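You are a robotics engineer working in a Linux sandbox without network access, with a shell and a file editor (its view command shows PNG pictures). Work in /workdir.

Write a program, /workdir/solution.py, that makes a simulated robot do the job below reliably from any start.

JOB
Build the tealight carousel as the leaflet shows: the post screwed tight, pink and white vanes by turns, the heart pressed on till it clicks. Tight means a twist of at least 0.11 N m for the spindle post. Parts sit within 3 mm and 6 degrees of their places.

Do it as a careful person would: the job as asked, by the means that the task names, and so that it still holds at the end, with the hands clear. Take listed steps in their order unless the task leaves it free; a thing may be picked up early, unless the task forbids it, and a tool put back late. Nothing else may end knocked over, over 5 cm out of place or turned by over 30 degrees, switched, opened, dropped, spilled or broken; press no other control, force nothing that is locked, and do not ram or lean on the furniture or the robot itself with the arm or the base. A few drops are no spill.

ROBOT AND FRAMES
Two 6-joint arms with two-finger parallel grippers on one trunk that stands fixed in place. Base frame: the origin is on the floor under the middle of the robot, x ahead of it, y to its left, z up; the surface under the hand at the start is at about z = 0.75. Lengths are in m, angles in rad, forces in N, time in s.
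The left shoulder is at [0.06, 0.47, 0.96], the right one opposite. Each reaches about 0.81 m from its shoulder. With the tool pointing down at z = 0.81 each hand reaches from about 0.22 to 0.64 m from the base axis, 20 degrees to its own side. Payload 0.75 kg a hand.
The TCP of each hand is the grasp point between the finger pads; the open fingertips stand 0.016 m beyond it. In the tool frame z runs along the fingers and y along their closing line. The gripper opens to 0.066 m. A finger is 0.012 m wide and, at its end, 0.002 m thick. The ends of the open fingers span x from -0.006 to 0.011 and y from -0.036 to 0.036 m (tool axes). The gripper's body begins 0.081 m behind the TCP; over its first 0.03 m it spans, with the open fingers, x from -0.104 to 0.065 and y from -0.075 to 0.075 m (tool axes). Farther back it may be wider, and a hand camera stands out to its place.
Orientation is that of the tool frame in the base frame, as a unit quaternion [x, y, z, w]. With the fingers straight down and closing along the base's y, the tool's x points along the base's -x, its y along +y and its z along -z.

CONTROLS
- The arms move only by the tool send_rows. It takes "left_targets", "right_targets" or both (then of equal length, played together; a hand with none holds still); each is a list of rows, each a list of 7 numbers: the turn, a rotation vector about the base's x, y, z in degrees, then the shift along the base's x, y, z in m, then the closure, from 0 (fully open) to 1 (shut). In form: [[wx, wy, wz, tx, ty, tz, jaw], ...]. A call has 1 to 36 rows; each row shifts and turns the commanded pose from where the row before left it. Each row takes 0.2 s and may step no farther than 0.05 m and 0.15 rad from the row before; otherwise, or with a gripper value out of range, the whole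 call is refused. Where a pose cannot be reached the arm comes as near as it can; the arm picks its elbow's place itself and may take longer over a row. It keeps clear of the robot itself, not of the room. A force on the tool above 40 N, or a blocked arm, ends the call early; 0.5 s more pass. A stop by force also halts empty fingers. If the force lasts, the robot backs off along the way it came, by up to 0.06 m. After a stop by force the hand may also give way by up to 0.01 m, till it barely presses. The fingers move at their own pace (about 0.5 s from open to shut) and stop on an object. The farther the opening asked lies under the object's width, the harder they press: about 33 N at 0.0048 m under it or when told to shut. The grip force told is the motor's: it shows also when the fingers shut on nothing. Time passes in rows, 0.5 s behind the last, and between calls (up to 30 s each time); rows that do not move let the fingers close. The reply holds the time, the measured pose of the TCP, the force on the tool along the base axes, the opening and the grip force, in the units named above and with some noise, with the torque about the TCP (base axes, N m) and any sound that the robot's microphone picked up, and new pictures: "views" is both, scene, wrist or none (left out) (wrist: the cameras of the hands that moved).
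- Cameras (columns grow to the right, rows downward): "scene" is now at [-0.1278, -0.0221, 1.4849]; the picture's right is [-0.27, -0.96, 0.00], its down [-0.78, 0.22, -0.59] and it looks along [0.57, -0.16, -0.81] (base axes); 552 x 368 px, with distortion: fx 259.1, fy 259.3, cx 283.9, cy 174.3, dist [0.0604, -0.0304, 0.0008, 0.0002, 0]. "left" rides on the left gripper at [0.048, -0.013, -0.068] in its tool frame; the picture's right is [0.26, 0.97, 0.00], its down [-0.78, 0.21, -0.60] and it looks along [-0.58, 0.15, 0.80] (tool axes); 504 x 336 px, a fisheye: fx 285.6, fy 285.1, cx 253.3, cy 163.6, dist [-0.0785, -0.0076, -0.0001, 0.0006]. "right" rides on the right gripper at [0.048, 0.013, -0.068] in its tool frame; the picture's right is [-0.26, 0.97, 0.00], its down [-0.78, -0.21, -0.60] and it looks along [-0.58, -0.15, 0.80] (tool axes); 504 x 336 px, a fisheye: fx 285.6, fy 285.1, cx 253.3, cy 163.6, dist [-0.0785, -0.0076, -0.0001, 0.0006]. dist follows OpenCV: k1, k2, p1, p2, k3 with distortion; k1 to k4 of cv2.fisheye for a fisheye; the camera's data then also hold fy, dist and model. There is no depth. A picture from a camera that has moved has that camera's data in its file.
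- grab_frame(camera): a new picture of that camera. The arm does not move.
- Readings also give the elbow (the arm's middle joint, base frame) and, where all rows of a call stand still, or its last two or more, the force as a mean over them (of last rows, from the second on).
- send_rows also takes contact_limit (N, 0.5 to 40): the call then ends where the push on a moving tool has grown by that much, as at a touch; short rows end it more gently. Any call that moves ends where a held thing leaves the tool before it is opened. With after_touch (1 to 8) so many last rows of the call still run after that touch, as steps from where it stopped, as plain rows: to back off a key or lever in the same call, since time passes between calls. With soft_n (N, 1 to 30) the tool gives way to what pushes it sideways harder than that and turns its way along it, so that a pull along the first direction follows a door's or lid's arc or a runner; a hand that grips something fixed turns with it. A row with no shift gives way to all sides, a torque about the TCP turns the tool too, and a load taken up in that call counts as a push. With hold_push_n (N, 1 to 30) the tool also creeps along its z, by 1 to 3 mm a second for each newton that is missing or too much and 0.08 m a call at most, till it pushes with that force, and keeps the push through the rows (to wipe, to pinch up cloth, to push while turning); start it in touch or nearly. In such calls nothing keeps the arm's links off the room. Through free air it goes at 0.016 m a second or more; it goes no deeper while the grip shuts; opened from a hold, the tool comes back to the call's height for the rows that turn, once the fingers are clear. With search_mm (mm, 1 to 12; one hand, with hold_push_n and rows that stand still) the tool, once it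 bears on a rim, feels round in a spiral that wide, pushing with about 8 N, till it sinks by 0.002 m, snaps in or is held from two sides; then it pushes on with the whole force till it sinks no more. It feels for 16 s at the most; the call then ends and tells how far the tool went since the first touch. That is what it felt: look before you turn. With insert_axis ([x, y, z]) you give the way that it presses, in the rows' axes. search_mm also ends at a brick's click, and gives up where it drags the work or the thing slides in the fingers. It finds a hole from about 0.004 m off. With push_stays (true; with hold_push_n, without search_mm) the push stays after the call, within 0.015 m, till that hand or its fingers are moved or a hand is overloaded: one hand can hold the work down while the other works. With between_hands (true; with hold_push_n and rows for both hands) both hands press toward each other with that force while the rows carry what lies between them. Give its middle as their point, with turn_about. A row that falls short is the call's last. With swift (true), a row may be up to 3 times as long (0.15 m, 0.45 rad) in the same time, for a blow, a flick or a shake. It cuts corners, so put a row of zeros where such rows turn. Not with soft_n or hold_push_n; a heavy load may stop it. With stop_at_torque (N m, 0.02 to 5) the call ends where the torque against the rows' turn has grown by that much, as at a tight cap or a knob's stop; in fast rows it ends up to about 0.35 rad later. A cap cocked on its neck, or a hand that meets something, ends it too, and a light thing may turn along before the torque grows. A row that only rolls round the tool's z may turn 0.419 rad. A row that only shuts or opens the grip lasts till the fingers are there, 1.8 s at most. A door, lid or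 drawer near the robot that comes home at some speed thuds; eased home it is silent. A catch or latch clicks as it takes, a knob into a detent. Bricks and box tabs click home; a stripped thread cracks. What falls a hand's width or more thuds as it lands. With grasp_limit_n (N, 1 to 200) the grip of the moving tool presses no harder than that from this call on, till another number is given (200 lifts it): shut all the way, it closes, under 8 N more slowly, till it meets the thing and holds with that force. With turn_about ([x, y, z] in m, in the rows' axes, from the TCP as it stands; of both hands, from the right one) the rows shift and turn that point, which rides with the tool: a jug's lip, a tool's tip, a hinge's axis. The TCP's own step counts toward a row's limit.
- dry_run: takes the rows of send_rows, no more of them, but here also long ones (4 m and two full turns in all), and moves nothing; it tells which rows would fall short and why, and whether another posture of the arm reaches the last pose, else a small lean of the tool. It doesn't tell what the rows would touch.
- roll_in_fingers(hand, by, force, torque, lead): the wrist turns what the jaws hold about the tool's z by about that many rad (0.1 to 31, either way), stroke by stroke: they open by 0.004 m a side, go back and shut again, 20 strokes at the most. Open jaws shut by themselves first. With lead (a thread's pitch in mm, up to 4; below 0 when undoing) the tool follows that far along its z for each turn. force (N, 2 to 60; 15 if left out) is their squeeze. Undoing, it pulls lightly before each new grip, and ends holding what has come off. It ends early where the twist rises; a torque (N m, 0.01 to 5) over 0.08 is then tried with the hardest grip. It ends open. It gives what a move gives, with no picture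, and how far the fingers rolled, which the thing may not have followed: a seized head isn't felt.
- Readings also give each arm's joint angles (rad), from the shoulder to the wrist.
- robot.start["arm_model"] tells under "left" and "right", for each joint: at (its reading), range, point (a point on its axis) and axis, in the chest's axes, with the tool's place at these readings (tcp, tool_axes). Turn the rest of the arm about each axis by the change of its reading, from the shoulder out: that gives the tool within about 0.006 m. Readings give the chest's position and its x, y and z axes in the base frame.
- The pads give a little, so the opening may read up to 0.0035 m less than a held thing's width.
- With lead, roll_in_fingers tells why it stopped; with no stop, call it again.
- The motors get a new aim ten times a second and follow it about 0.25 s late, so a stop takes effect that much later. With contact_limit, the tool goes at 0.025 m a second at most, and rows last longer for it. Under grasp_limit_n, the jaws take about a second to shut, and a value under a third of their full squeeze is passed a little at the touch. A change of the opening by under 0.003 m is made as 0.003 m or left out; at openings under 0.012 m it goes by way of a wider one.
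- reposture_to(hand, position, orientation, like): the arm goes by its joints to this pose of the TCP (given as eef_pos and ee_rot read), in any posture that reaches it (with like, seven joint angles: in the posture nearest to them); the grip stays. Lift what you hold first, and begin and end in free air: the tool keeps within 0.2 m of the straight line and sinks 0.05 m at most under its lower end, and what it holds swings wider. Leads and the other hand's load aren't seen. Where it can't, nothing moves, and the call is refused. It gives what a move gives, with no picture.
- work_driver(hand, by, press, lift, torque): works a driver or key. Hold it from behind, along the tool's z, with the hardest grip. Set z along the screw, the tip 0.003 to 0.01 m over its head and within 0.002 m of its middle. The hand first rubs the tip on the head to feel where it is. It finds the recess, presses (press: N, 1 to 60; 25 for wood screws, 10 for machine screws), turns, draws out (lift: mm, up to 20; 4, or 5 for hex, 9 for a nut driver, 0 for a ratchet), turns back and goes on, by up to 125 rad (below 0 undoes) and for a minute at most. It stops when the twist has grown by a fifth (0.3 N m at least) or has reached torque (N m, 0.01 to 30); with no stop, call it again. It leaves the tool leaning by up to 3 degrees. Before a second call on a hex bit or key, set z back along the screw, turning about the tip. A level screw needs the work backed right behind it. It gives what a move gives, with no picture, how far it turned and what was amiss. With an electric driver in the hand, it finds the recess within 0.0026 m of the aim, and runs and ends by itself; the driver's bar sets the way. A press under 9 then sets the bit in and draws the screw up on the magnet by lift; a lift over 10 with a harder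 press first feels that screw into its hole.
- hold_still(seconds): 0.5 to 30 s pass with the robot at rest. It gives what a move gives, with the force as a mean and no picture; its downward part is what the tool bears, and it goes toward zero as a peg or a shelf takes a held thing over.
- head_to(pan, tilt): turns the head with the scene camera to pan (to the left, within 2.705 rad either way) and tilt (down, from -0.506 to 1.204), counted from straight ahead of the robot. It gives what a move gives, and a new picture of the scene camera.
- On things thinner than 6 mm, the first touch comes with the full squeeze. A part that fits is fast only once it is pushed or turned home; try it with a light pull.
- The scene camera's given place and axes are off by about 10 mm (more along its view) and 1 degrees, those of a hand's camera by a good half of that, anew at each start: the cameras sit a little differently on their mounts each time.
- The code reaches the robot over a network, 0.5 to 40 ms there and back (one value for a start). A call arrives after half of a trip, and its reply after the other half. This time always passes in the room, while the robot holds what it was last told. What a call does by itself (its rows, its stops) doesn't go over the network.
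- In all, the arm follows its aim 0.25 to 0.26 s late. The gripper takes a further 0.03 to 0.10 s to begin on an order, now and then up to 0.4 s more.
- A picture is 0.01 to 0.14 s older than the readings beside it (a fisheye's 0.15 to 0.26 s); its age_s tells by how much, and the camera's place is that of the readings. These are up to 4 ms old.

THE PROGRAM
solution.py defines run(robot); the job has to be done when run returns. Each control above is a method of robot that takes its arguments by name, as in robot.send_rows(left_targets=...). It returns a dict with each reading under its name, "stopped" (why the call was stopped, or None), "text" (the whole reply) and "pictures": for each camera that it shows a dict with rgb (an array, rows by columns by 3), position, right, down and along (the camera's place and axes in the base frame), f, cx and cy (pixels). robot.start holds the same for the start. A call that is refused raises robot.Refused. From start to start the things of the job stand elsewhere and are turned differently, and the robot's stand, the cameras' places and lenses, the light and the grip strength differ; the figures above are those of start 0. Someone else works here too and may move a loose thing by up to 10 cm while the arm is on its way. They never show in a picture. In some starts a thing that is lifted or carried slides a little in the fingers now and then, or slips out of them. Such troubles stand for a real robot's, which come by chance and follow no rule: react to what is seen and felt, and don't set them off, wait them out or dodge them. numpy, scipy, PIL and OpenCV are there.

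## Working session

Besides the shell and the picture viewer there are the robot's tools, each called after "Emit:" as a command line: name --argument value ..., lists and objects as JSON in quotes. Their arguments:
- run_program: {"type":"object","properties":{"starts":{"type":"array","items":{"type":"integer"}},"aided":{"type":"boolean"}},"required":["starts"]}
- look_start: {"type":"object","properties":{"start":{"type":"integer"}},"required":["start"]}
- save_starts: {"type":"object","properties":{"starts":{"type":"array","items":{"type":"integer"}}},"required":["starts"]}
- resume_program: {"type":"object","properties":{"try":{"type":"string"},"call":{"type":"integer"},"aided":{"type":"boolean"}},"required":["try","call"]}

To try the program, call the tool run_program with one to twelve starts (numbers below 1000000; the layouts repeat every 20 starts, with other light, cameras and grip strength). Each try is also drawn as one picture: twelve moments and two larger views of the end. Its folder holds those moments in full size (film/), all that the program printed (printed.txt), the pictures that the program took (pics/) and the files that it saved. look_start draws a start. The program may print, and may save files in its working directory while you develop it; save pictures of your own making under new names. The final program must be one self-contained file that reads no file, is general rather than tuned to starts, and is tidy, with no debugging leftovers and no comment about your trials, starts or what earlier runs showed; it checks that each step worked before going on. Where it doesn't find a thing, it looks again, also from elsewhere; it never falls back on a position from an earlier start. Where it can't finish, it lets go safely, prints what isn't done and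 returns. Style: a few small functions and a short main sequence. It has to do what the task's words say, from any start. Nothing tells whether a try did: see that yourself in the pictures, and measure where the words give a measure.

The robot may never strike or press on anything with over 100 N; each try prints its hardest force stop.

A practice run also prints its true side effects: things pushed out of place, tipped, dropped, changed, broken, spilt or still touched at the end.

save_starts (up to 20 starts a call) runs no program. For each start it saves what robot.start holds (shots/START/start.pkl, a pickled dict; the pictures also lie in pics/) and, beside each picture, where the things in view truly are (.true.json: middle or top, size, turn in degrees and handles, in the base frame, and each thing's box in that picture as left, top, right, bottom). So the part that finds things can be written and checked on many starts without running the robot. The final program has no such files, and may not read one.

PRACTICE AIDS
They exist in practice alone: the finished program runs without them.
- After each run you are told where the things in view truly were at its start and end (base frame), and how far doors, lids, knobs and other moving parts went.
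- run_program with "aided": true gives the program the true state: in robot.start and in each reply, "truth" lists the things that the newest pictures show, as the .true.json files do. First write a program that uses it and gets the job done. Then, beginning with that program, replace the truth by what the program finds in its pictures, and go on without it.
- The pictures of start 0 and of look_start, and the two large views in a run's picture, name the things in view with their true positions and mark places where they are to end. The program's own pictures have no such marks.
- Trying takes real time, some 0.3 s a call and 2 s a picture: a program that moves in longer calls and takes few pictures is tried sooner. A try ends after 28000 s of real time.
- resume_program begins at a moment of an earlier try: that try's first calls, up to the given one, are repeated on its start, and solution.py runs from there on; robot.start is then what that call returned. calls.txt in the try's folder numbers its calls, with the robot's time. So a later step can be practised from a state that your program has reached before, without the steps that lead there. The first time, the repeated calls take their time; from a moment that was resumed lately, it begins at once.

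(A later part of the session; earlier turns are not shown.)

```bash
cd /workdir; ls; ls src dev runs | head -120; wc -l src/*.py
```

```text
d4
dev
pics
runs
shots
solution.py
src
start0
v
dev:
ba.py
base0.py
base1.py
lib.py
models.py
mont.py
plot.py
replay.py
t1.py
t10.py
t11.py
t12.py
t13.py
t2.py
t20.py
t21.py
t22.py
t23.py
t24.py
t25.py
t26.py
t27.py
t28.py
t29.py
t3.py
t30.py
t31.py
t32.py
t33.py
t34.py
t35.py
t36.py
t4.py
t5.py
t6.py
t7.py
t8.py
t9.py
v0.py
wrap.py
x1.py

runs:
002_start1
003_start0
004_start0
005_start0
006_start0
007_start0
008_start0
009_start0
010_start0
011_start1
011_start7
012_start1
012_start7
013_start20
013_start21
013_start22
013_start23
013_start24
013_start25
013_start26
013_start27
013_start28
013_start29
014_start30
014_start31
014_start32
014_start33
014_start34
014_start35
014_start36
014_start37
014_start38
014_start39
015_start1
015_start7
016_start0
016_start3
016_start6
017_start3
018_start3
019_start3
020_start3
021_start3
022_start3
023_start3
024_start3
025_start40
025_start43
025_start46
025_start47
026_start47
027_start47
028_start47
029_start40
029_start43
029_start46
029_start47

src:
a_geometry.py
b_shapes.py
c_vision.py
d_arm.py
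e_parts.py
f_cell.py
g_plan.py
h_skills.py
i_steps.py
   89 src/a_geometry.py
  153 src/b_shapes.py
  153 src/c_vision.py
  256 src/d_arm.py
  139 src/e_parts.py
  134 src/f_cell.py
   76 src/g_plan.py
  181 src/h_skills.py
  165 src/i_steps.py
 1346 total
```

```bash
cd /workdir; cat src/a_geometry.py src/b_shapes.py
```

```text
import itertools
from collections import namedtuple
from functools import cached_property, lru_cache

import cv2
import numpy as np
from scipy.spatial import ConvexHull
from scipy.spatial.transform import Rotation

MM = 0.001
UP = np.array([0.0, 0.0, 1.0])
RANDOM = np.random.default_rng(1)


class Trouble(Exception):
    """A step did not come off as planned."""


# ---------------------------------------------------------------- poses (4 x 4 matrices, angles in degrees)

def pose(position=(0, 0, 0), rotation=None):
    matrix = np.eye(4)
    matrix[:3, 3] = position
    if rotation is not None:
        matrix[:3, :3] = rotation
    return matrix


def shift(x=0.0, y=0.0, z=0.0):
    return pose((x, y, z))


def turn(axis, degrees):
    i, j = {"x": (1, 2), "y": (2, 0), "z": (0, 1)}[axis]
    c, s = np.cos(np.radians(degrees)), np.sin(np.radians(degrees))
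    matrix = np.eye(4)
    matrix[i, i], matrix[i, j], matrix[j, i], matrix[j, j] = c, -s, s, c
    return matrix


def inverse(a):
    return pose(-a[:3, :3].T @ a[:3, 3], a[:3, :3].T)


def place(a, points):
    """Points moved by a pose, or by each of many poses."""
    return np.asarray(points) @ a[..., :3, :3].swapaxes(-1, -2) + (a[:3, 3] if a.ndim == 2 else a[:, None, :3, 3])


def nudged(a, step):
    """The pose shifted by step[:3] and turned about its own origin by the rotation vector step[3:]."""
    return pose(a[:3, 3] + step[:3], cv2.Rodrigues(np.array(step[3:], float))[0] @ a[:3, :3])


def search(score, guess, doubt, rounds=7, count=200):
    """The pose with the highest score, found by drawing poses ever closer round the best ones so far."""
    mean = np.zeros(6)
    for _ in range(rounds):
        steps, poses = RANDOM.multivariate_normal(mean, doubt, count), np.tile(guess, (count, 1, 1))
        poses[:, :3, :3] = Rotation.from_rotvec(steps[:, 3:]).as_matrix() @ guess[:3, :3]
        poses[:, :3, 3] += steps[:, :3]
        best = steps[np.argsort(-score(poses))[:count // 8]]
        mean, doubt = best.mean(0), 0.8 * np.cov(best.T) + 0.2 * doubt
    return nudged(guess, mean)


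def difference(a, b):
    """The step that nudges b into a."""
    return np.r_[a[:3, 3] - b[:3, 3], Rotation.from_matrix(a[:3, :3] @ b[:3, :3].T).as_rotvec()]


def unit(v):
    return v / np.maximum(np.linalg.norm(v, axis=-1, keepdims=True), 1e-12)


def heading(v):
    return np.degrees(np.arctan2(v[1], v[0]))


def angle(u, v):
    return np.degrees(np.arccos(np.clip(unit(u) @ unit(v), -1, 1)))


def wrap(degrees, period=360.0):
    return (degrees + period / 2) % period - period / 2


def ramp(x, low, high):
    return np.clip((x - low) / (high - low), 0, 1)


# ---------------------------------------------------------------- shapes (outlines in mm, results in m)

def circle(radius, sides=32, phase=0.0):
    a = np.radians(phase) + np.arange(sides) * 2 * np.pi / sides
    return radius * np.c_[np.cos(a), np.sin(a)]


def box(x0, x1, y0, y1):
    return np.array([[x0, y0], [x1, y0], [x1, y1], [x0, y1]], float)


class Piece:
    """A convex body between two outlines, with points along its edges.

    A "solid" hides what is behind it, a "wall" does not, a "bore" is a wall seen from within
    and a "mark" is the rim of a hole in a top face. Edges without a colour are not looked for.
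    """

    def __init__(self, outline, low, high, colour=None, at=np.eye(4), kind="solid", spacing=1.5, top=None):
        order = -1 if kind in ("bore", "mark") else 1
        lower, upper = (np.c_[ring, np.full(len(ring), z)][::order] for ring, z in ((outline, low), (outline if top is None else top, high)))
        sides = unit(np.cross(np.roll(upper, -1, 0) - lower, upper - np.roll(lower, -1, 0)))
        rows = []
        for i, side in enumerate(sides):
            edges = [(upper[i], upper[i + 1 - len(sides)], UP, side)]
            if kind != "mark":
                edges += [(lower[i], lower[i + 1 - len(sides)], -UP, side), (lower[i], upper[i], sides[i - 1], side)]
            for start, end, first, second in edges:
                count = max(1, round(np.linalg.norm(end - start) / spacing))
                rows += [(start + (end - start) * (k + 0.5) / count, unit(end - start), first, second) for k in range(count)]
        rows = np.array(rows)
        self.points = place(at, rows[:, 0] * MM)
        self.tangent, self.first, self.second = (rows[:, k] @ at[:3, :3].T for k in (1, 2, 3))
        self.corners = place(at, np.r_[lower, upper] * MM)
        self.normals = np.r_[sides, [UP, -UP]] @ at[:3, :3].T
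        self.extent = (self.normals @ self.corners.T).max(1)
        self.middle = self.corners.mean(0)
        self.radius = np.linalg.norm(self.corners - self.middle, axis=1).max()
        self.colour, self.kind = colour, kind

    def crossed(self, points, eye, margin):
        """Which of the lines from the points to the eye pass through the body."""
        aside = np.sum((self.middle - eye) ** 2) - (unit(points - eye) @ (self.middle - eye)) ** 2
        near = np.flatnonzero((aside < (self.radius + 2 * abs(margin)) ** 2) & (self.distance(eye) > 12 * MM))
        depth = self.extent + margin - points[near] @ self.normals.T
        rate = (eye - points[near]) @ self.normals.T
        t = depth / np.where(np.abs(rate) < 1e-9, 1e-9, rate)
        hit = np.zeros(len(points), bool)
        hit[near] = np.where(rate < 0, t, 0).max(1) < np.where(rate < 0, 1, t).min(1)
        return hit

    def skin(self, area=25 * MM ** 2):
        """The colour, points spread evenly over the surface, and their normals scaled to the area that each stands for."""
        hull = ConvexHull(self.corners)
        a, b, c = self.corners[hull.simplices].swapaxes(0, 1)
        count = int(hull.area / area) + 1
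        faces = np.searchsorted(np.cumsum(np.linalg.norm(np.cross(b - a, c - a), axis=1) / 2), (np.arange(count) + 0.5) * hull.area / count)
        u, v = (np.arange(count)[:, None] * step % 1 for step in (0.75488, 0.56984))
        u, v = np.where(u + v > 1, 1 - u, u), np.where(u + v > 1, 1 - v, v)
        return self.colour, a[faces] + u * (b - a)[faces] + v * (c - a)[faces], hull.equations[faces, :3] * hull.area / count

    def distance(self, points):
        return (points @ self.normals.T - self.extent).max(-1)


class Shape:
    def __init__(self, *pieces):
        self.pieces = pieces
        self.bodies = [piece for piece in pieces if piece.kind in ("solid", "wall")]
        self.solids = [piece for piece in pieces if piece.kind == "solid"]
        for name in ("points", "tangent", "first", "second", "corners"):
            setattr(self, name, np.concatenate([getattr(piece, name) for piece in pieces]))
        self.colour = np.concatenate([[piece.colour or ""] * len(piece.points) for piece in pieces])
        self.marks = np.concatenate([[piece.kind == "mark"] * len(piece.points) for piece in pieces])
        self.middle = (self.corners.min(0) + self.corners.max(0)) / 2
        self.radius = np.linalg.norm(self.corners - self.middle, axis=1).max()

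    @cached_property
    def skin(self):
        return [piece.skin() for piece in self.solids if piece.colour not in (None, "any")]

    def outline(self, eye):
        """The edge points that stand out against something of another colour."""
        first, second = (np.einsum("ij,ij->i", normal, eye - self.points) > 0 for normal in (self.first, self.second))
        seen = np.flatnonzero(np.where(self.marks, first, first != second) & (self.colour != ""))
        for solid in self.solids:
            alike = (self.colour[seen] == solid.colour) & ~self.marks[seen]
            seen = seen[~solid.crossed(self.points[seen] + (self.points[seen] - eye) * alike[:, None], eye, -0.05 * MM)]
        return seen

    def hides(self, points, eye, margin):
        return np.any([solid.crossed(points, eye, margin) for solid in self.solids], 0)


def clearance(a, a_pose, b, b_pose, enough):
    """The gap between two shapes, up to enough; below zero where they overlap."""
    to_b = inverse(b_pose) @ a_pose
    if np.linalg.norm(place(to_b, a.middle) - b.middle) > a.radius + b.radius + enough:
        return enough
    middles, radii = place(to_b, [p.middle for p in a.bodies]), np.array([p.radius for p in a.bodies])
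    for other in b.bodies:
        for k in np.flatnonzero(other.distance(middles) - radii < enough):
            own = a.bodies[k]
            enough = min(enough, other.distance(place(to_b, own.points)).min(), own.distance(place(inverse(to_b), other.points)).min())
    return enough


def vane_shape(colour):
    half = np.array([(26, 4), (40.3, 17), (68, 20.8), (76, 12)])
    return Shape(Piece(box(-3.5, 3.5, -3.5, 3.5), -13, 0, "beige"), Piece(box(-4.2, 27.7, -4.8, 4.8), 0, 12.6, colour),
                 Piece(np.r_[half * [1, -1], half[::-1]], -0.9, 0.9, colour, shift(z=6.4 * MM) @ turn("x", 28)))


@lru_cache(None)
def hand_shape(gap_mm):
    """The gripper in its tool frame. Only the fingers' edges are looked for."""
    pieces = [Piece(box(-30, 28, -75, 75), -110, -72, spacing=6), Piece(box(-40, 38, -36, 36), -140, -76, spacing=6),
              Piece(box(36, 63, -26, 26), -102, -70, spacing=6), Piece(box(-111, -40, -23, 23), -145, -95, spacing=6),
              Piece(box(-32, 30, -36, 36), -230, -140, spacing=10)]
    for sign in (1, -1):
        def section(x0, x1, y0, y1):
            return box(x0, x1, *sorted((sign * (gap_mm / 2 + y0), sign * (gap_mm / 2 + y1))))

        pieces += [Piece(section(-21.3, 19.3, 5.3, 25.7), -40, 14.9, "dark", top=section(-1.55, 8.3, -0.15, 1.75)),
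                   Piece(section(-29, 33, 6, 32), -66, -39, spacing=4, top=section(-22, 24, 5, 29))]
    return Shape(*pieces)


RINGS = [turn("z", 45 + 90 * k) @ shift(54 * MM, 0, 16 * MM) for k in range(4)]
BLOCKS = [shift(-70 * MM, y * MM) for y in (-294, -232, -170, 170, 232, 294)]
SOCKETS = [turn("z", 60 * k) @ shift(21 * MM, 0, 18 * MM) for k in range(6)]
BOARD = Shape(Piece(box(-190, 150, -380, 380), -0.02, 0, "teal", kind="wall", spacing=8),
              *[Piece(box(-w, w, -w, w), 0, 20, "beige", at, kind) for at in BLOCKS for w, kind in ((12.3, "solid"), (3.75, "mark"))])
PLINTH = Shape(Piece(circle(84, 64), 0, 15, "grey", spacing=4), Piece(circle(83, 64), 15, 16, "grey", spacing=4),
               Piece(circle(11), 16, 20.3, "gold"), Piece(circle(4, 16), 20.3, 32.3, "gold"),
               *[Piece(circle(r), 0, 6.4, "gold", at, kind) for at in RINGS for r, kind in ((22.6, "wall"), (20, "bore"))])
KIT = Shape(*BOARD.pieces, *PLINTH.pieces)
TEALIGHT = Shape(Piece(circle(18.9, 48), 0, 15.9, spacing=4), Piece(circle(18.7, 48), 15.9, 16, "wax", spacing=2.5), Piece(circle(0.8, 4), 16, 23))
WAX = Shape(Piece(circle(18.0, 64), 15.9, 16, "rosy"))
POST = Shape(Piece(circle(11.8), 0, 15.3, "gold"), Piece(circle(6.7), 15.3, 76.7, "gold"), Piece(circle(12.1), 76.7, 95.4, "gold"),
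             Piece(circle(2.8, 16), 95.4, 137, "any"))
HUB = Shape(Piece(circle(33, 6, 30), 0, 18, "brown"), Piece(circle(3.5, 16), 0, 18, "brown", kind="mark"),
            *[Piece(box(-3.82, 3.82, -3.82, 3.82), -18, 0, "brown", at, "mark") for at in SOCKETS])
HEART = Shape(Piece(circle(7.9, 24), 0, 18, "gold"),
              *[Piece(outline, -6.2, 6.2, "red", turn("x", 90)) for outline in (
                  circle(7.3, 24) + [7.6, 35.1], circle(7.3, 24) + [-7.6, 35.1], [(0, 18.3), (12.3, 29.1), (0, 35.1), (-12.3, 29.1)])])
CAROUSEL = Shape(Piece(circle(14, 8), 20, 160, spacing=6), Piece(circle(100, 20), 128, 157, spacing=8))
FOREARM_SHAPE = Shape(Piece(circle(34, 6), 0, 310, spacing=20))
VANES = {colour: vane_shape(colour) for colour in ("pink", "white")}
ROOM = Shape(Piece(box(-190, 150, -380, 380), -30, -2, spacing=100), Piece(box(-400, 500, -600, 600), -200, -11, spacing=200),
             Piece(box(235, 400, -280, 280), -9, 275, spacing=30))
```

```bash
cd /workdir; cat src/c_vision.py
```

```text
# ---------------------------------------------------------------- pictures

def colour_maps(rgb):
    """How much each pixel looks like each material."""
    r, g, b = cv2.split(cv2.GaussianBlur(rgb, (0, 0), 0.7))
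    total = r + g + b + 30
    red, yellow, light = (r - g) / total, (g - b) / total, (r + g + b) / 3
    neutral = 1 - ramp(np.hypot(red, yellow), 0.04, 0.08)
    return dict(
        pink=ramp(red, 0.04, 0.12) * ramp(-yellow, -0.01, 0.02),
        red=ramp(red, 0.17, 0.27) * ramp(-yellow, -0.03, 0.0),
        wax=ramp(light, 110, 150) * ramp(-yellow, -0.03, -0.005) * ramp(-red, -0.14, -0.1) * ramp(red, -0.05, -0.02),
        rosy=ramp(red + 0.08 * ramp(light, 205, 250), 0.005, 0.06) * ramp(-red, -0.19, -0.15) * ramp(-yellow, -0.04, -0.02) * ramp(light, 80, 120),
        gold=ramp(yellow, 0.06, 0.14),
        beige=ramp(yellow, 0.02, 0.06) * ramp(red, -0.04, 0.0),
        brown=ramp(0.85 * red - yellow, -0.003, 0.012) * ramp(yellow, 0.0, 0.03) * ramp(-light, -200, -160),
        white=neutral * ramp(light, 60, 110),
        grey=ramp(red, -0.09, -0.05),
        teal=ramp(-red, 0.04, 0.09),
        dark=neutral * ramp(-light, -130, -90),
        any=np.ones_like(r))


def sample(image, pixels):
    pixels = pixels.astype(np.float32)
    return cv2.remap(image, pixels[..., 0], pixels[..., 1], cv2.INTER_LINEAR, borderMode=cv2.BORDER_REPLICATE)


class View:
    """A picture, the pose of its camera and the things (shape, pose) that may stand in the way."""

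    def __init__(self, picture, at, screens=()):
        self.rgb = picture["rgb"].astype(np.float32)
        self.maps = colour_maps(self.rgb)
        self.focal = np.array([picture["f"], picture["fy"]])
        self.centre = np.array([picture["cx"], picture["cy"]])
        self.lens, self.fisheye = picture["dist"], picture["model"] == "fisheye"
        self.pose, self.screens = at, list(screens)

    def pixels(self, local):
        """Where points given in the camera's frame appear."""
        off = np.maximum(np.hypot(local[..., 0], local[..., 1]), 1e-9)
        theta = np.minimum(np.arctan2(off, local[..., 2]), 1.5 if self.fisheye else 1.0)
        r, terms = (theta, self.lens[:4]) if self.fisheye else (np.tan(theta), self.lens[:2])
        return self.centre + self.focal * local[..., :2] * (r * np.polyval(np.r_[terms[::-1], 1], r * r) / off)[..., None]

    def project(self, points):
        return self.pixels(place(inverse(self.pose), points))

    def inside(self, pixels):
        framed = np.all((pixels > 3) & (pixels < np.array(self.rgb.shape[1::-1]) - 4), -1)
        return framed & (np.linalg.norm((pixels - self.centre) / self.focal, axis=-1) < 0.97)

    def evidence(self, colour, points):
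        """From 1 where the picture has that colour at the points to -1 where it has another; 0 where it cannot tell."""
        pixels = self.project(points)
        return (2 * sample(self.maps[colour], pixels) - 1) * (1 - sample(self.maps["dark"], pixels)) * self.inside(pixels)

    def shows(self, points, screens=()):
        seen = self.inside(self.project(points))
        for shape, at in [*self.screens, *screens]:
            back = inverse(at)
            seen[seen] = ~shape.hides(place(back, points[seen]), place(back, self.pose[:3, 3]), 0.7 * MM)
        return seen


def find_edges(view, shape, at, seen, reach):
    """Looks across the expected edges for the real ones: their pixels, normals (shorter at close range) and weights."""
    local = inverse(view.pose) @ at
    points, marks = shape.points[seen], shape.marks[seen, None]
    pixels = view.pixels(place(local, points))
    along = view.pixels(place(local, points + 1e-4 * shape.tangent[seen])) - pixels
    outward = view.pixels(place(local, points + 1e-4 * (shape.first[seen] * ~marks + shape.second[seen]))) - pixels
    normal = unit(along[:, ::-1] * [1, -1])
    normal *= np.sign(np.einsum("ij,ij->i", normal, outward) + 1e-12)[:, None]
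    offsets = np.arange(-reach - 3, reach + 4)
    lines = pixels[:, None] + offsets[:, None] * normal[:, None]
    rgb, member = sample(view.rgb, lines), np.zeros(lines.shape[:2], np.float32)
    for colour in set(shape.colour[seen]):
        rows = shape.colour[seen] == colour
        member[rows] = sample(view.maps[colour], lines[rows])
        if colour == "rosy":
            rgb[rows] = 60 * member[rows, :, None]

    def moved(values, by):
        return values[:, 3 + by:4 + by + 2 * reach]

    step = moved(rgb, -1) - moved(rgb, 1) + 0.5 * (moved(rgb, -2) - moved(rgb, 2))
    contrast = np.linalg.norm(step, axis=2)
    peak = (contrast >= np.roll(contrast, 1, 1)) & (contrast >= np.roll(contrast, -1, 1))
    within, without = np.maximum(moved(member, -2), moved(member, -3)), np.minimum(moved(member, 2), moved(member, 3))
    score = within * np.where(marks, step.sum(2) > 0, 1 - 0.85 * without) * np.minimum(contrast, 150) * peak
    best = np.argmax(score * np.exp(-0.5 * (offsets[3:-3] / (0.8 * reach)) ** 2), 1)
    rows = np.arange(len(seen))
    window = rgb[rows[:, None], best[:, None] + np.arange(1, 6)]
    slope = np.maximum(np.einsum("ijk,ik->ij", window[:, :-1] - window[:, 1:], unit(step[rows, best])), 0) ** 1.5
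    offset = best - reach + slope @ [-1.5, -0.5, 0.5, 1.5] / (slope.sum(1) + 1e-6)
    closeness = np.maximum(0.14 / np.linalg.norm(place(local, points), axis=1), 1)
    return pixels + offset[:, None] * normal, normal / closeness[:, None], ramp(score[rows, best], 12, 50)


Fit = namedtuple("Fit", "pose doubt support count")


def fit(views, shape, guess, doubt, reaches=(8, 5, 3, 2), screens=()):
    """Lays the shape's edges on those in the pictures. doubt is the covariance of the guess."""
    at, stiffness = guess, np.linalg.inv(doubt)
    for reach in reaches:
        found = []
        for view in views:
            seen = shape.outline((inverse(at) @ view.pose)[:3, 3])
            seen = seen[view.shows(place(at, shape.points[seen]), screens)]
            if len(seen) > 3:
                found.append((view, shape.points[seen], *find_edges(view, shape, at, seen, reach)))
        if not found:
            return Fit(guess, doubt, 0.0, 0)

        def misses(trial):
            return np.concatenate([np.einsum("ij,ij->i", v.project(place(trial, p)) - pixels, n) for v, p, pixels, n, _ in found])

        weight = np.concatenate([f[4] for f in found])
        share = np.concatenate([np.full(len(f[4]), 1 / (0.5 + f[4].sum() / 150)) for f in found])
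        miss = misses(at)
        slopes = np.array([misses(nudged(at, 1e-5 * axis)) - miss for axis in np.eye(6)]).T / 1e-5
        for scale in np.maximum(0.5, reach / np.array([2, 4, 8, 16])):
            trust = weight * share / (1 + (miss / scale) ** 2) / max(1, scale) ** 2
            information = slopes.T @ (slopes * trust[:, None]) + stiffness
            at = nudged(at, -np.linalg.solve(information, slopes.T @ (trust * miss) + stiffness @ difference(at, guess)))
            miss = misses(at)
    return Fit(at, np.linalg.inv(information), np.mean(weight * (np.abs(miss) < 1.2)), len(miss))


def coverage(views, shape, poses):
    """How many pixels of its own colours the shape covers in each of the poses, less those of other colours."""
    total = np.zeros(len(poses))
    for colour, spots, areas in shape.skin:
        points, facing = place(poses, spots), areas @ poses[:, :3, :3].swapaxes(1, 2)
        for view in views:
            sight = view.pose[:3, 3] - points
            size = np.maximum(np.einsum("ijk,ijk->ij", facing, sight), 0) / np.einsum("ijk,ijk->ij", sight, sight) ** 1.5
            total += (view.evidence(colour, points) * size).sum(1) * view.focal.prod()
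    return total


def spread(mm, degrees):
    """The covariance of a pose that is known to about so many mm and degrees."""
    return np.diag(np.r_[np.broadcast_to(mm, 3) * MM, np.radians(np.broadcast_to(degrees, 3))] ** 2)


def camera_of(picture):
    return pose(picture["position"], Rotation.from_matrix(np.c_[picture["right"], picture["down"], picture["along"]]).as_matrix())
```

```bash
cd /workdir; cat src/d_arm.py
```

```text
# ---------------------------------------------------------------- the arms

SHOULDERS = {"left": np.array([0.06, 0.47, 0.96]), "right": np.array([0.06, -0.47, 0.96])}
UPPER_ARM, FOREARM, HAND = 0.30594, 0.3, 0.1997
SOFTNESS = np.array([0.16, 0.16, 0.16, 0.7, 0.55, 0.7])  # degrees for each N m
WANDER = np.array([0.1, 0.22, 0.36, 0.19, 0.25, 0.19])  # degrees by which the motors' aims stray anew in every long move
OPEN = 0.066
TIP = np.array([3.4, 0.0, 14.9]) * MM


def aim(azimuth, tilt, roll=0.0):
    """A tool that points down, swung by tilt towards azimuth."""
    return turn("z", azimuth) @ turn("y", 180 - tilt) @ turn("z", roll)


def forward(side, q):
    return (pose(SHOULDERS[side]) @ turn("z", q[0]) @ turn("y", q[1]) @ shift(z=UPPER_ARM) @ turn("y", q[2]) @ shift(z=FOREARM)
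            @ turn("z", q[3]) @ turn("y", q[4]) @ turn("z", q[5]) @ shift(z=HAND))


def joints(side, tool):
    """The joint angles for a tool pose, or for each of many."""
    x, y, z = np.moveaxis(tool[..., :3, 3] - HAND * tool[..., :3, 2] - SHOULDERS[side], -1, 0)
    elbow = np.arccos(np.clip((x * x + y * y + z * z - UPPER_ARM ** 2 - FOREARM ** 2) / (2 * UPPER_ARM * FOREARM), -1, 1))
    waist = np.arctan2(y, x)
    lean = np.arctan2(np.hypot(x, y), z) - np.arctan2(FOREARM * np.sin(elbow), UPPER_ARM + FOREARM * np.cos(elbow))
    cw, sw, cp, sp = (f(a)[..., None] for a in (waist, lean + elbow) for f in (np.cos, np.sin))
    ahead, aside, up = cw * tool[..., 0, :3] + sw * tool[..., 1, :3], cw * tool[..., 1, :3] - sw * tool[..., 0, :3], tool[..., 2, :3]
    across, along = cp * ahead - sp * up, sp * ahead + cp * up
    wrist = np.arctan2(aside[..., 2], across[..., 2]), np.arccos(np.clip(along[..., 2], -1, 1)), np.arctan2(along[..., 1], -along[..., 0])
    return np.degrees(np.stack([waist, lean, elbow, *wrist], -1))


def weight_on(q):
    """Roughly the torque (N m) with which the arm's own weight turns each joint."""
    s = np.sin(np.radians([q[1], q[1] + q[2], q[3], q[4]]))
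    c = np.cos(np.radians([q[1], q[1] + q[2], q[3], q[4]]))
    elbow = 3.7 * s[1] + 0.8 * (s[1] * c[3] + c[1] * c[2] * s[3])
    return np.array([0, 6.1 * s[0] + elbow, elbow, -0.8 * s[1] * s[2] * s[3], 0.8 * (s[1] * c[2] * c[3] + c[1] * s[3]), 0])


class Calibration:
    """Where a tool and its camera truly are on the board, given the readings. Learned from every picture.

    The state holds the errors of the shoulder's place, the joints' zeros and their sag, of the camera's mount,
    and what is left over in the present posture.
    """

    LEFT_OVER = np.diag(spread(0.3, 0.06))

    def __init__(self, side, board, mount):
        self.side, self.root, self.mount = side, inverse(board) @ pose(SHOULDERS[side]), mount
        self.state, self.pictures = np.zeros(30), 0
        self.doubt = np.diag(np.r_[np.diag(spread((20, 20, 4), (0.4, 0.4, 2))), np.square([0.1, 1.5, 1.5, 3, 3, 4]),
                                   np.square([0.01, 0.1, 0.15, 0.5, 0.5, 0.01]), np.diag(spread(7, 0.9)), self.LEFT_OVER])

    def tool(self, q, state=None):
        x = self.state if state is None else state
        arm = pose(-SHOULDERS[self.side]) @ forward(self.side, q + x[6:12] + x[12:18] * weight_on(q))
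        return nudged(nudged(self.root, x[:6]) @ arm, x[24:])

    def lens(self, state=None):
        return nudged(self.mount, (self.state if state is None else state)[18:24])

    def rough_joints(self, tools):
        return joints(self.side, pose(SHOULDERS[self.side]) @ inverse(nudged(self.root, self.state[:6])) @ tools) - self.state[6:12]

    def joints(self, tool):
        q = self.rough_joints(nudged(tool, -self.state[24:]))
        return q - self.state[12:18] * weight_on(q - self.state[12:18] * weight_on(q))

    def forget(self, degrees):
        kept = np.r_[np.ones(24), np.full(6, np.exp(-degrees / 40))]
        self.state, self.doubt = self.state * kept, self.doubt * np.outer(kept, kept)
        self.doubt[24:, 24:] += np.diag(self.LEFT_OVER) * (1 - kept[-1] ** 2)

    def expected(self, camera):
        """How the state moves what a camera at camera(state) sees, and the covariance of that."""
        at = camera(self.state)
        slopes = np.array([difference(at @ inverse(camera(self.state + 1e-5 * axis)), np.eye(4)) for axis in np.eye(30)]).T / 1e-5
        return slopes, slopes @ self.doubt @ slopes.T

    def learn(self, view, shape, camera, reaches, at=np.eye(4)):
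        """Corrects the state by a known shape; camera(state) is the camera's pose in that shape's frame."""
        view.pose = camera(self.state)
        slopes, expected = self.expected(camera)
        found = fit([view], shape, at, expected, reaches)
        if found.support > 0.3 and found.count > 40:
            gain = self.doubt @ slopes.T @ np.linalg.inv(expected)
            self.state = self.state + gain @ difference(found.pose, np.eye(4))
            self.doubt = self.doubt - gain @ (expected - found.doubt) @ gain.T
        view.pose = camera(self.state)
        return found


def sag(q):
    """How far (degrees) the arm's weight pulls each joint off its command."""
    return weight_on(q) * SOFTNESS


def best_shift(cost):
    """The shift of up to about 2 cm with the least cost, found on ever finer grids."""
    best = np.zeros(3)
    for size in (2.5 * MM, 0.8 * MM, 0.2 * MM, 0.05 * MM):
        trials = best + size * np.mgrid[-6:7, -6:7, -6:7].reshape(3, -1).T
        best = trials[np.argmin(cost(trials))]
    return best


class Arm:
    """One arm. A joint follows its command only once that has crossed the joint's play, so each move leads by that much."""

    def __init__(self, robot, side, board):
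        self.robot, self.side, self.jaw = robot, side, 0.0
        self.read(robot.start)
        self.command = forward(side, self.q - sag(self.q))
        self.widths = np.array([0.32, 0.8, 0.6, 0.28, 0.16, 0.36])
        self.stray, self.unsure = np.zeros(6), np.array([np.diag([0.5, 0.2 * width, 0]) ** 2 for width in self.widths])
        self.calibration = Calibration(side, board, inverse(self.reading) @ camera_of(robot.start["pictures"][side]))
        self.shoulder = self.calibration.root[:3, 3]

    def read(self, reply):
        self.reply, self.gap = reply, reply[self.side + "_finger_gap"]
        mirror = 1 if self.side == "right" else -1
        counts = np.degrees(np.delete(reply[self.side + "_joint angles"], 2)) * [mirror, 1, 1, mirror, 1, mirror] + [0, 11.24, -11.15, 0, 0, 0]
        self.reading = pose(reply[self.side + "_eef_pos"], forward(self.side, counts)[:3, :3])
        self.q = joints(self.side, self.reading)

    @property
    def pose(self):
        return self.calibration.tool(self.q)

    @property
    def shape(self):
        return hand_shape(round(self.gap / MM))

    def limbs(self, tool, gap):
        """The hand and the forearm at a tool pose."""
        q = self.calibration.rough_joints(tool) + self.calibration.state[6:12]
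        elbow = nudged(self.calibration.root, self.calibration.state[:6]) @ turn("z", q[0]) @ turn("y", q[1]) @ shift(z=UPPER_ARM) @ turn("y", q[2])
        return [(hand_shape(round(gap / MM)), tool), (FOREARM_SHAPE, elbow)]

    def play(self, q):
        return self.widths * [1, 0.2 + weight_on(q)[1] / 9, 1, 1, 1, 1]

    def send(self, commands, **options):
        """Plays commanded poses as rows."""
        start, rows = self.q, []
        for command in commands:
            step = difference(command, self.command)
            count = int(max(np.linalg.norm(step[:3]) / 0.048, np.linalg.norm(step[3:]) / 0.145)) + 1
            rows += [[*np.degrees(step[3:] / count).round(6).tolist(), *(step[:3] / count).tolist(), self.jaw]] * count
            self.command = command
        for k in range(0, len(rows), 36):
            self.read(self.robot.send_rows(**{self.side + "_targets": rows[k:k + 36]}, **options))
            if self.reply["stopped"] or "hold_push_n" in options:
                self.command, self.stray = forward(self.side, self.q - sag(self.q)), np.zeros(6)
                self.unsure[:, 0, 0] += 1
                break
        moved = np.linalg.norm(self.q - start)
        self.unsure[:, 0, 0] += min(moved, 60) / 1200
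        self.calibration.forget(moved)
        if self.reply["stopped"] and "hold_push_n" not in options:
            raise Trouble("the %s arm was %s" % (self.side, self.reply["stopped"]))

    def correct(self, ways, misses):
        """Joints that were pushed show where the command truly stands, how wide their play is and how their aim has strayed."""
        slopes = np.c_[np.abs(ways), -ways, np.abs(ways)]
        spreads = np.einsum("jab,jb->ja", self.unsure, slopes)
        gains = spreads / ((slopes * spreads).sum(1) + 0.05 ** 2)[:, None]
        self.unsure -= gains[:, :, None] * spreads[:, None]
        self.command = forward(self.side, joints(self.side, self.command) + (gains[:, 0] + gains[:, 2]) * misses)
        self.widths, self.stray = np.maximum(self.widths + gains[:, 1] * misses, 0.1), self.stray + gains[:, 2] * misses

    def swing(self, path, free=True, rest=True):
        """Runs through joint angles and rests in the middle of the play. Only a free move teaches the arm its play."""
        self.command, self.stray = forward(self.side, joints(self.side, self.command) - self.stray), np.zeros(6)
        self.unsure[:, 2], self.unsure[:, :, 2], self.unsure[:, 2, 2] = 0, 0, WANDER ** 2
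        last, commands = self.q, []
        for goal in path:
            stride = difference(forward(self.side, goal), forward(self.side, last))
            count = int(max(np.linalg.norm(stride[:3]) / 0.035, np.linalg.norm(stride[3:]) / 0.12, np.abs(goal - last).max() / 12)) + 1
            ways = np.sign(goal - last) * (np.abs(goal - last) > 0.12)
            commands += [q - sag(q) + ways * self.play(q) for q in np.linspace(last, goal, count + 1)[1:]]
            last = goal
        commands += ([commands[-1]] * 2 + [last - sag(last)]) * rest
        self.send([forward(self.side, q) for q in commands])
        if free:
            self.correct(ways, self.q - last)

    def line(self, goal, free=True, pace=0.008):
        """Takes the tool along a straight line."""
        start = self.pose
        step = difference(goal, start)
        count = int(max(np.linalg.norm(step[:3]) / pace, np.linalg.norm(step[3:]) / 0.06)) + 1
        self.swing([self.calibration.joints(nudged(start, step * k / count)) for k in range(1, count + 1)], free)

    def slide(self, offset, point=TIP, free=True, pace=0.003):
        """Shifts a point of the tool by a few mm. The command does not turn, which keeps the motors' aim steadier."""
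        q, command, commands, play = self.q, self.command, [], self.play(self.q)
        start = place(self.calibration.tool(q), point)
        count = int(np.linalg.norm(offset) / pace) + 1
        for k in range(1, count + 1):
            here = place(self.calibration.tool(q), point)
            lever = self.lever(q, point)
            slack = joints(self.side, command) + sag(q) - q
            rates = np.array([joints(self.side, pose(MM * axis) @ command) + sag(q) - q - slack for axis in np.eye(3)]) / MM

            def moves(shifts):
                pull = slack + shifts @ rates
                return pull - np.clip(pull, -play, play)

            def tension(shifts):
                return (((slack + shifts @ rates) / play) ** 4).sum(-1)

            wanted = start + np.multiply(offset, k / count) - here
            step = best_shift(lambda s: ((moves(s) @ lever - wanted) ** 2).sum(-1) / MM ** 2 + 0.02 * (moves(s) ** 2).sum(-1) + 1e-4 * tension(s))
            command, moved = pose(step) @ command, moves(step)
            q, slack = q + moved, slack + step @ rates - moved
            commands.append(command)
        ways, before = np.sign(moved) * (np.abs(moved) > 0.005), self.q
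        self.send(commands + [command] * 2 + [pose(best_shift(tension)) @ command])
        self.unsure[:, 2, 2] += (0.4 * WANDER) ** 2
        if free:
            self.correct(np.where(np.abs(self.q - q) > 0.12, np.sign(self.q - before), ways), self.q - q)

    def trim(self, goal, point, within, tries=6):
        """Brings a point of the tool to within so many mm (level, upright) of where the goal pose has it."""
        for _ in range(tries):
            miss = place(goal, point) - place(self.pose, point)
            note("      trim", miss * 1000, np.array(self.reply[self.side + "_ft_force"]))  # dev
            if np.hypot(*miss[:2]) < within[0] * MM and abs(miss[2]) < within[1] * MM:
                return True
            self.slide(miss, point) if np.linalg.norm(miss) < 5 * MM else self.line(goal)
        return False

    def lever(self, q, point):
        """How far each joint moves a point of the tool for each degree."""
        here = place(self.calibration.tool(q), point)
        return np.array([place(self.calibration.tool(q + axis / 100), point) - here for axis in np.eye(6)]) * 100

    def press(self, q, point, newtons):
        """Presses straight down with a point of the tool, by leading each joint as far as its share of the load bends it."""
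        torques = np.degrees(self.lever(q, point) @ -UP) * newtons
        self.send([forward(self.side, q - sag(q) + SOFTNESS * torques + np.tanh(3 * torques) * self.play(q))] * 3)

    def sink(self, rows=3, **search):
        """Lets the tool creep down till it bears lightly on something."""
        self.send([self.command] * rows, hold_push_n=3, insert_axis=[0, 0, -1], **search)
        note("    sink", said(self)[:2], np.array(self.reply[self.side + "_ft_force"]))  # dev

    def grip(self, gap, force=200):
        self.jaw = float(np.clip(1 - gap / OPEN, 0, 1))
        self.send([self.command], grasp_limit_n=force)
```

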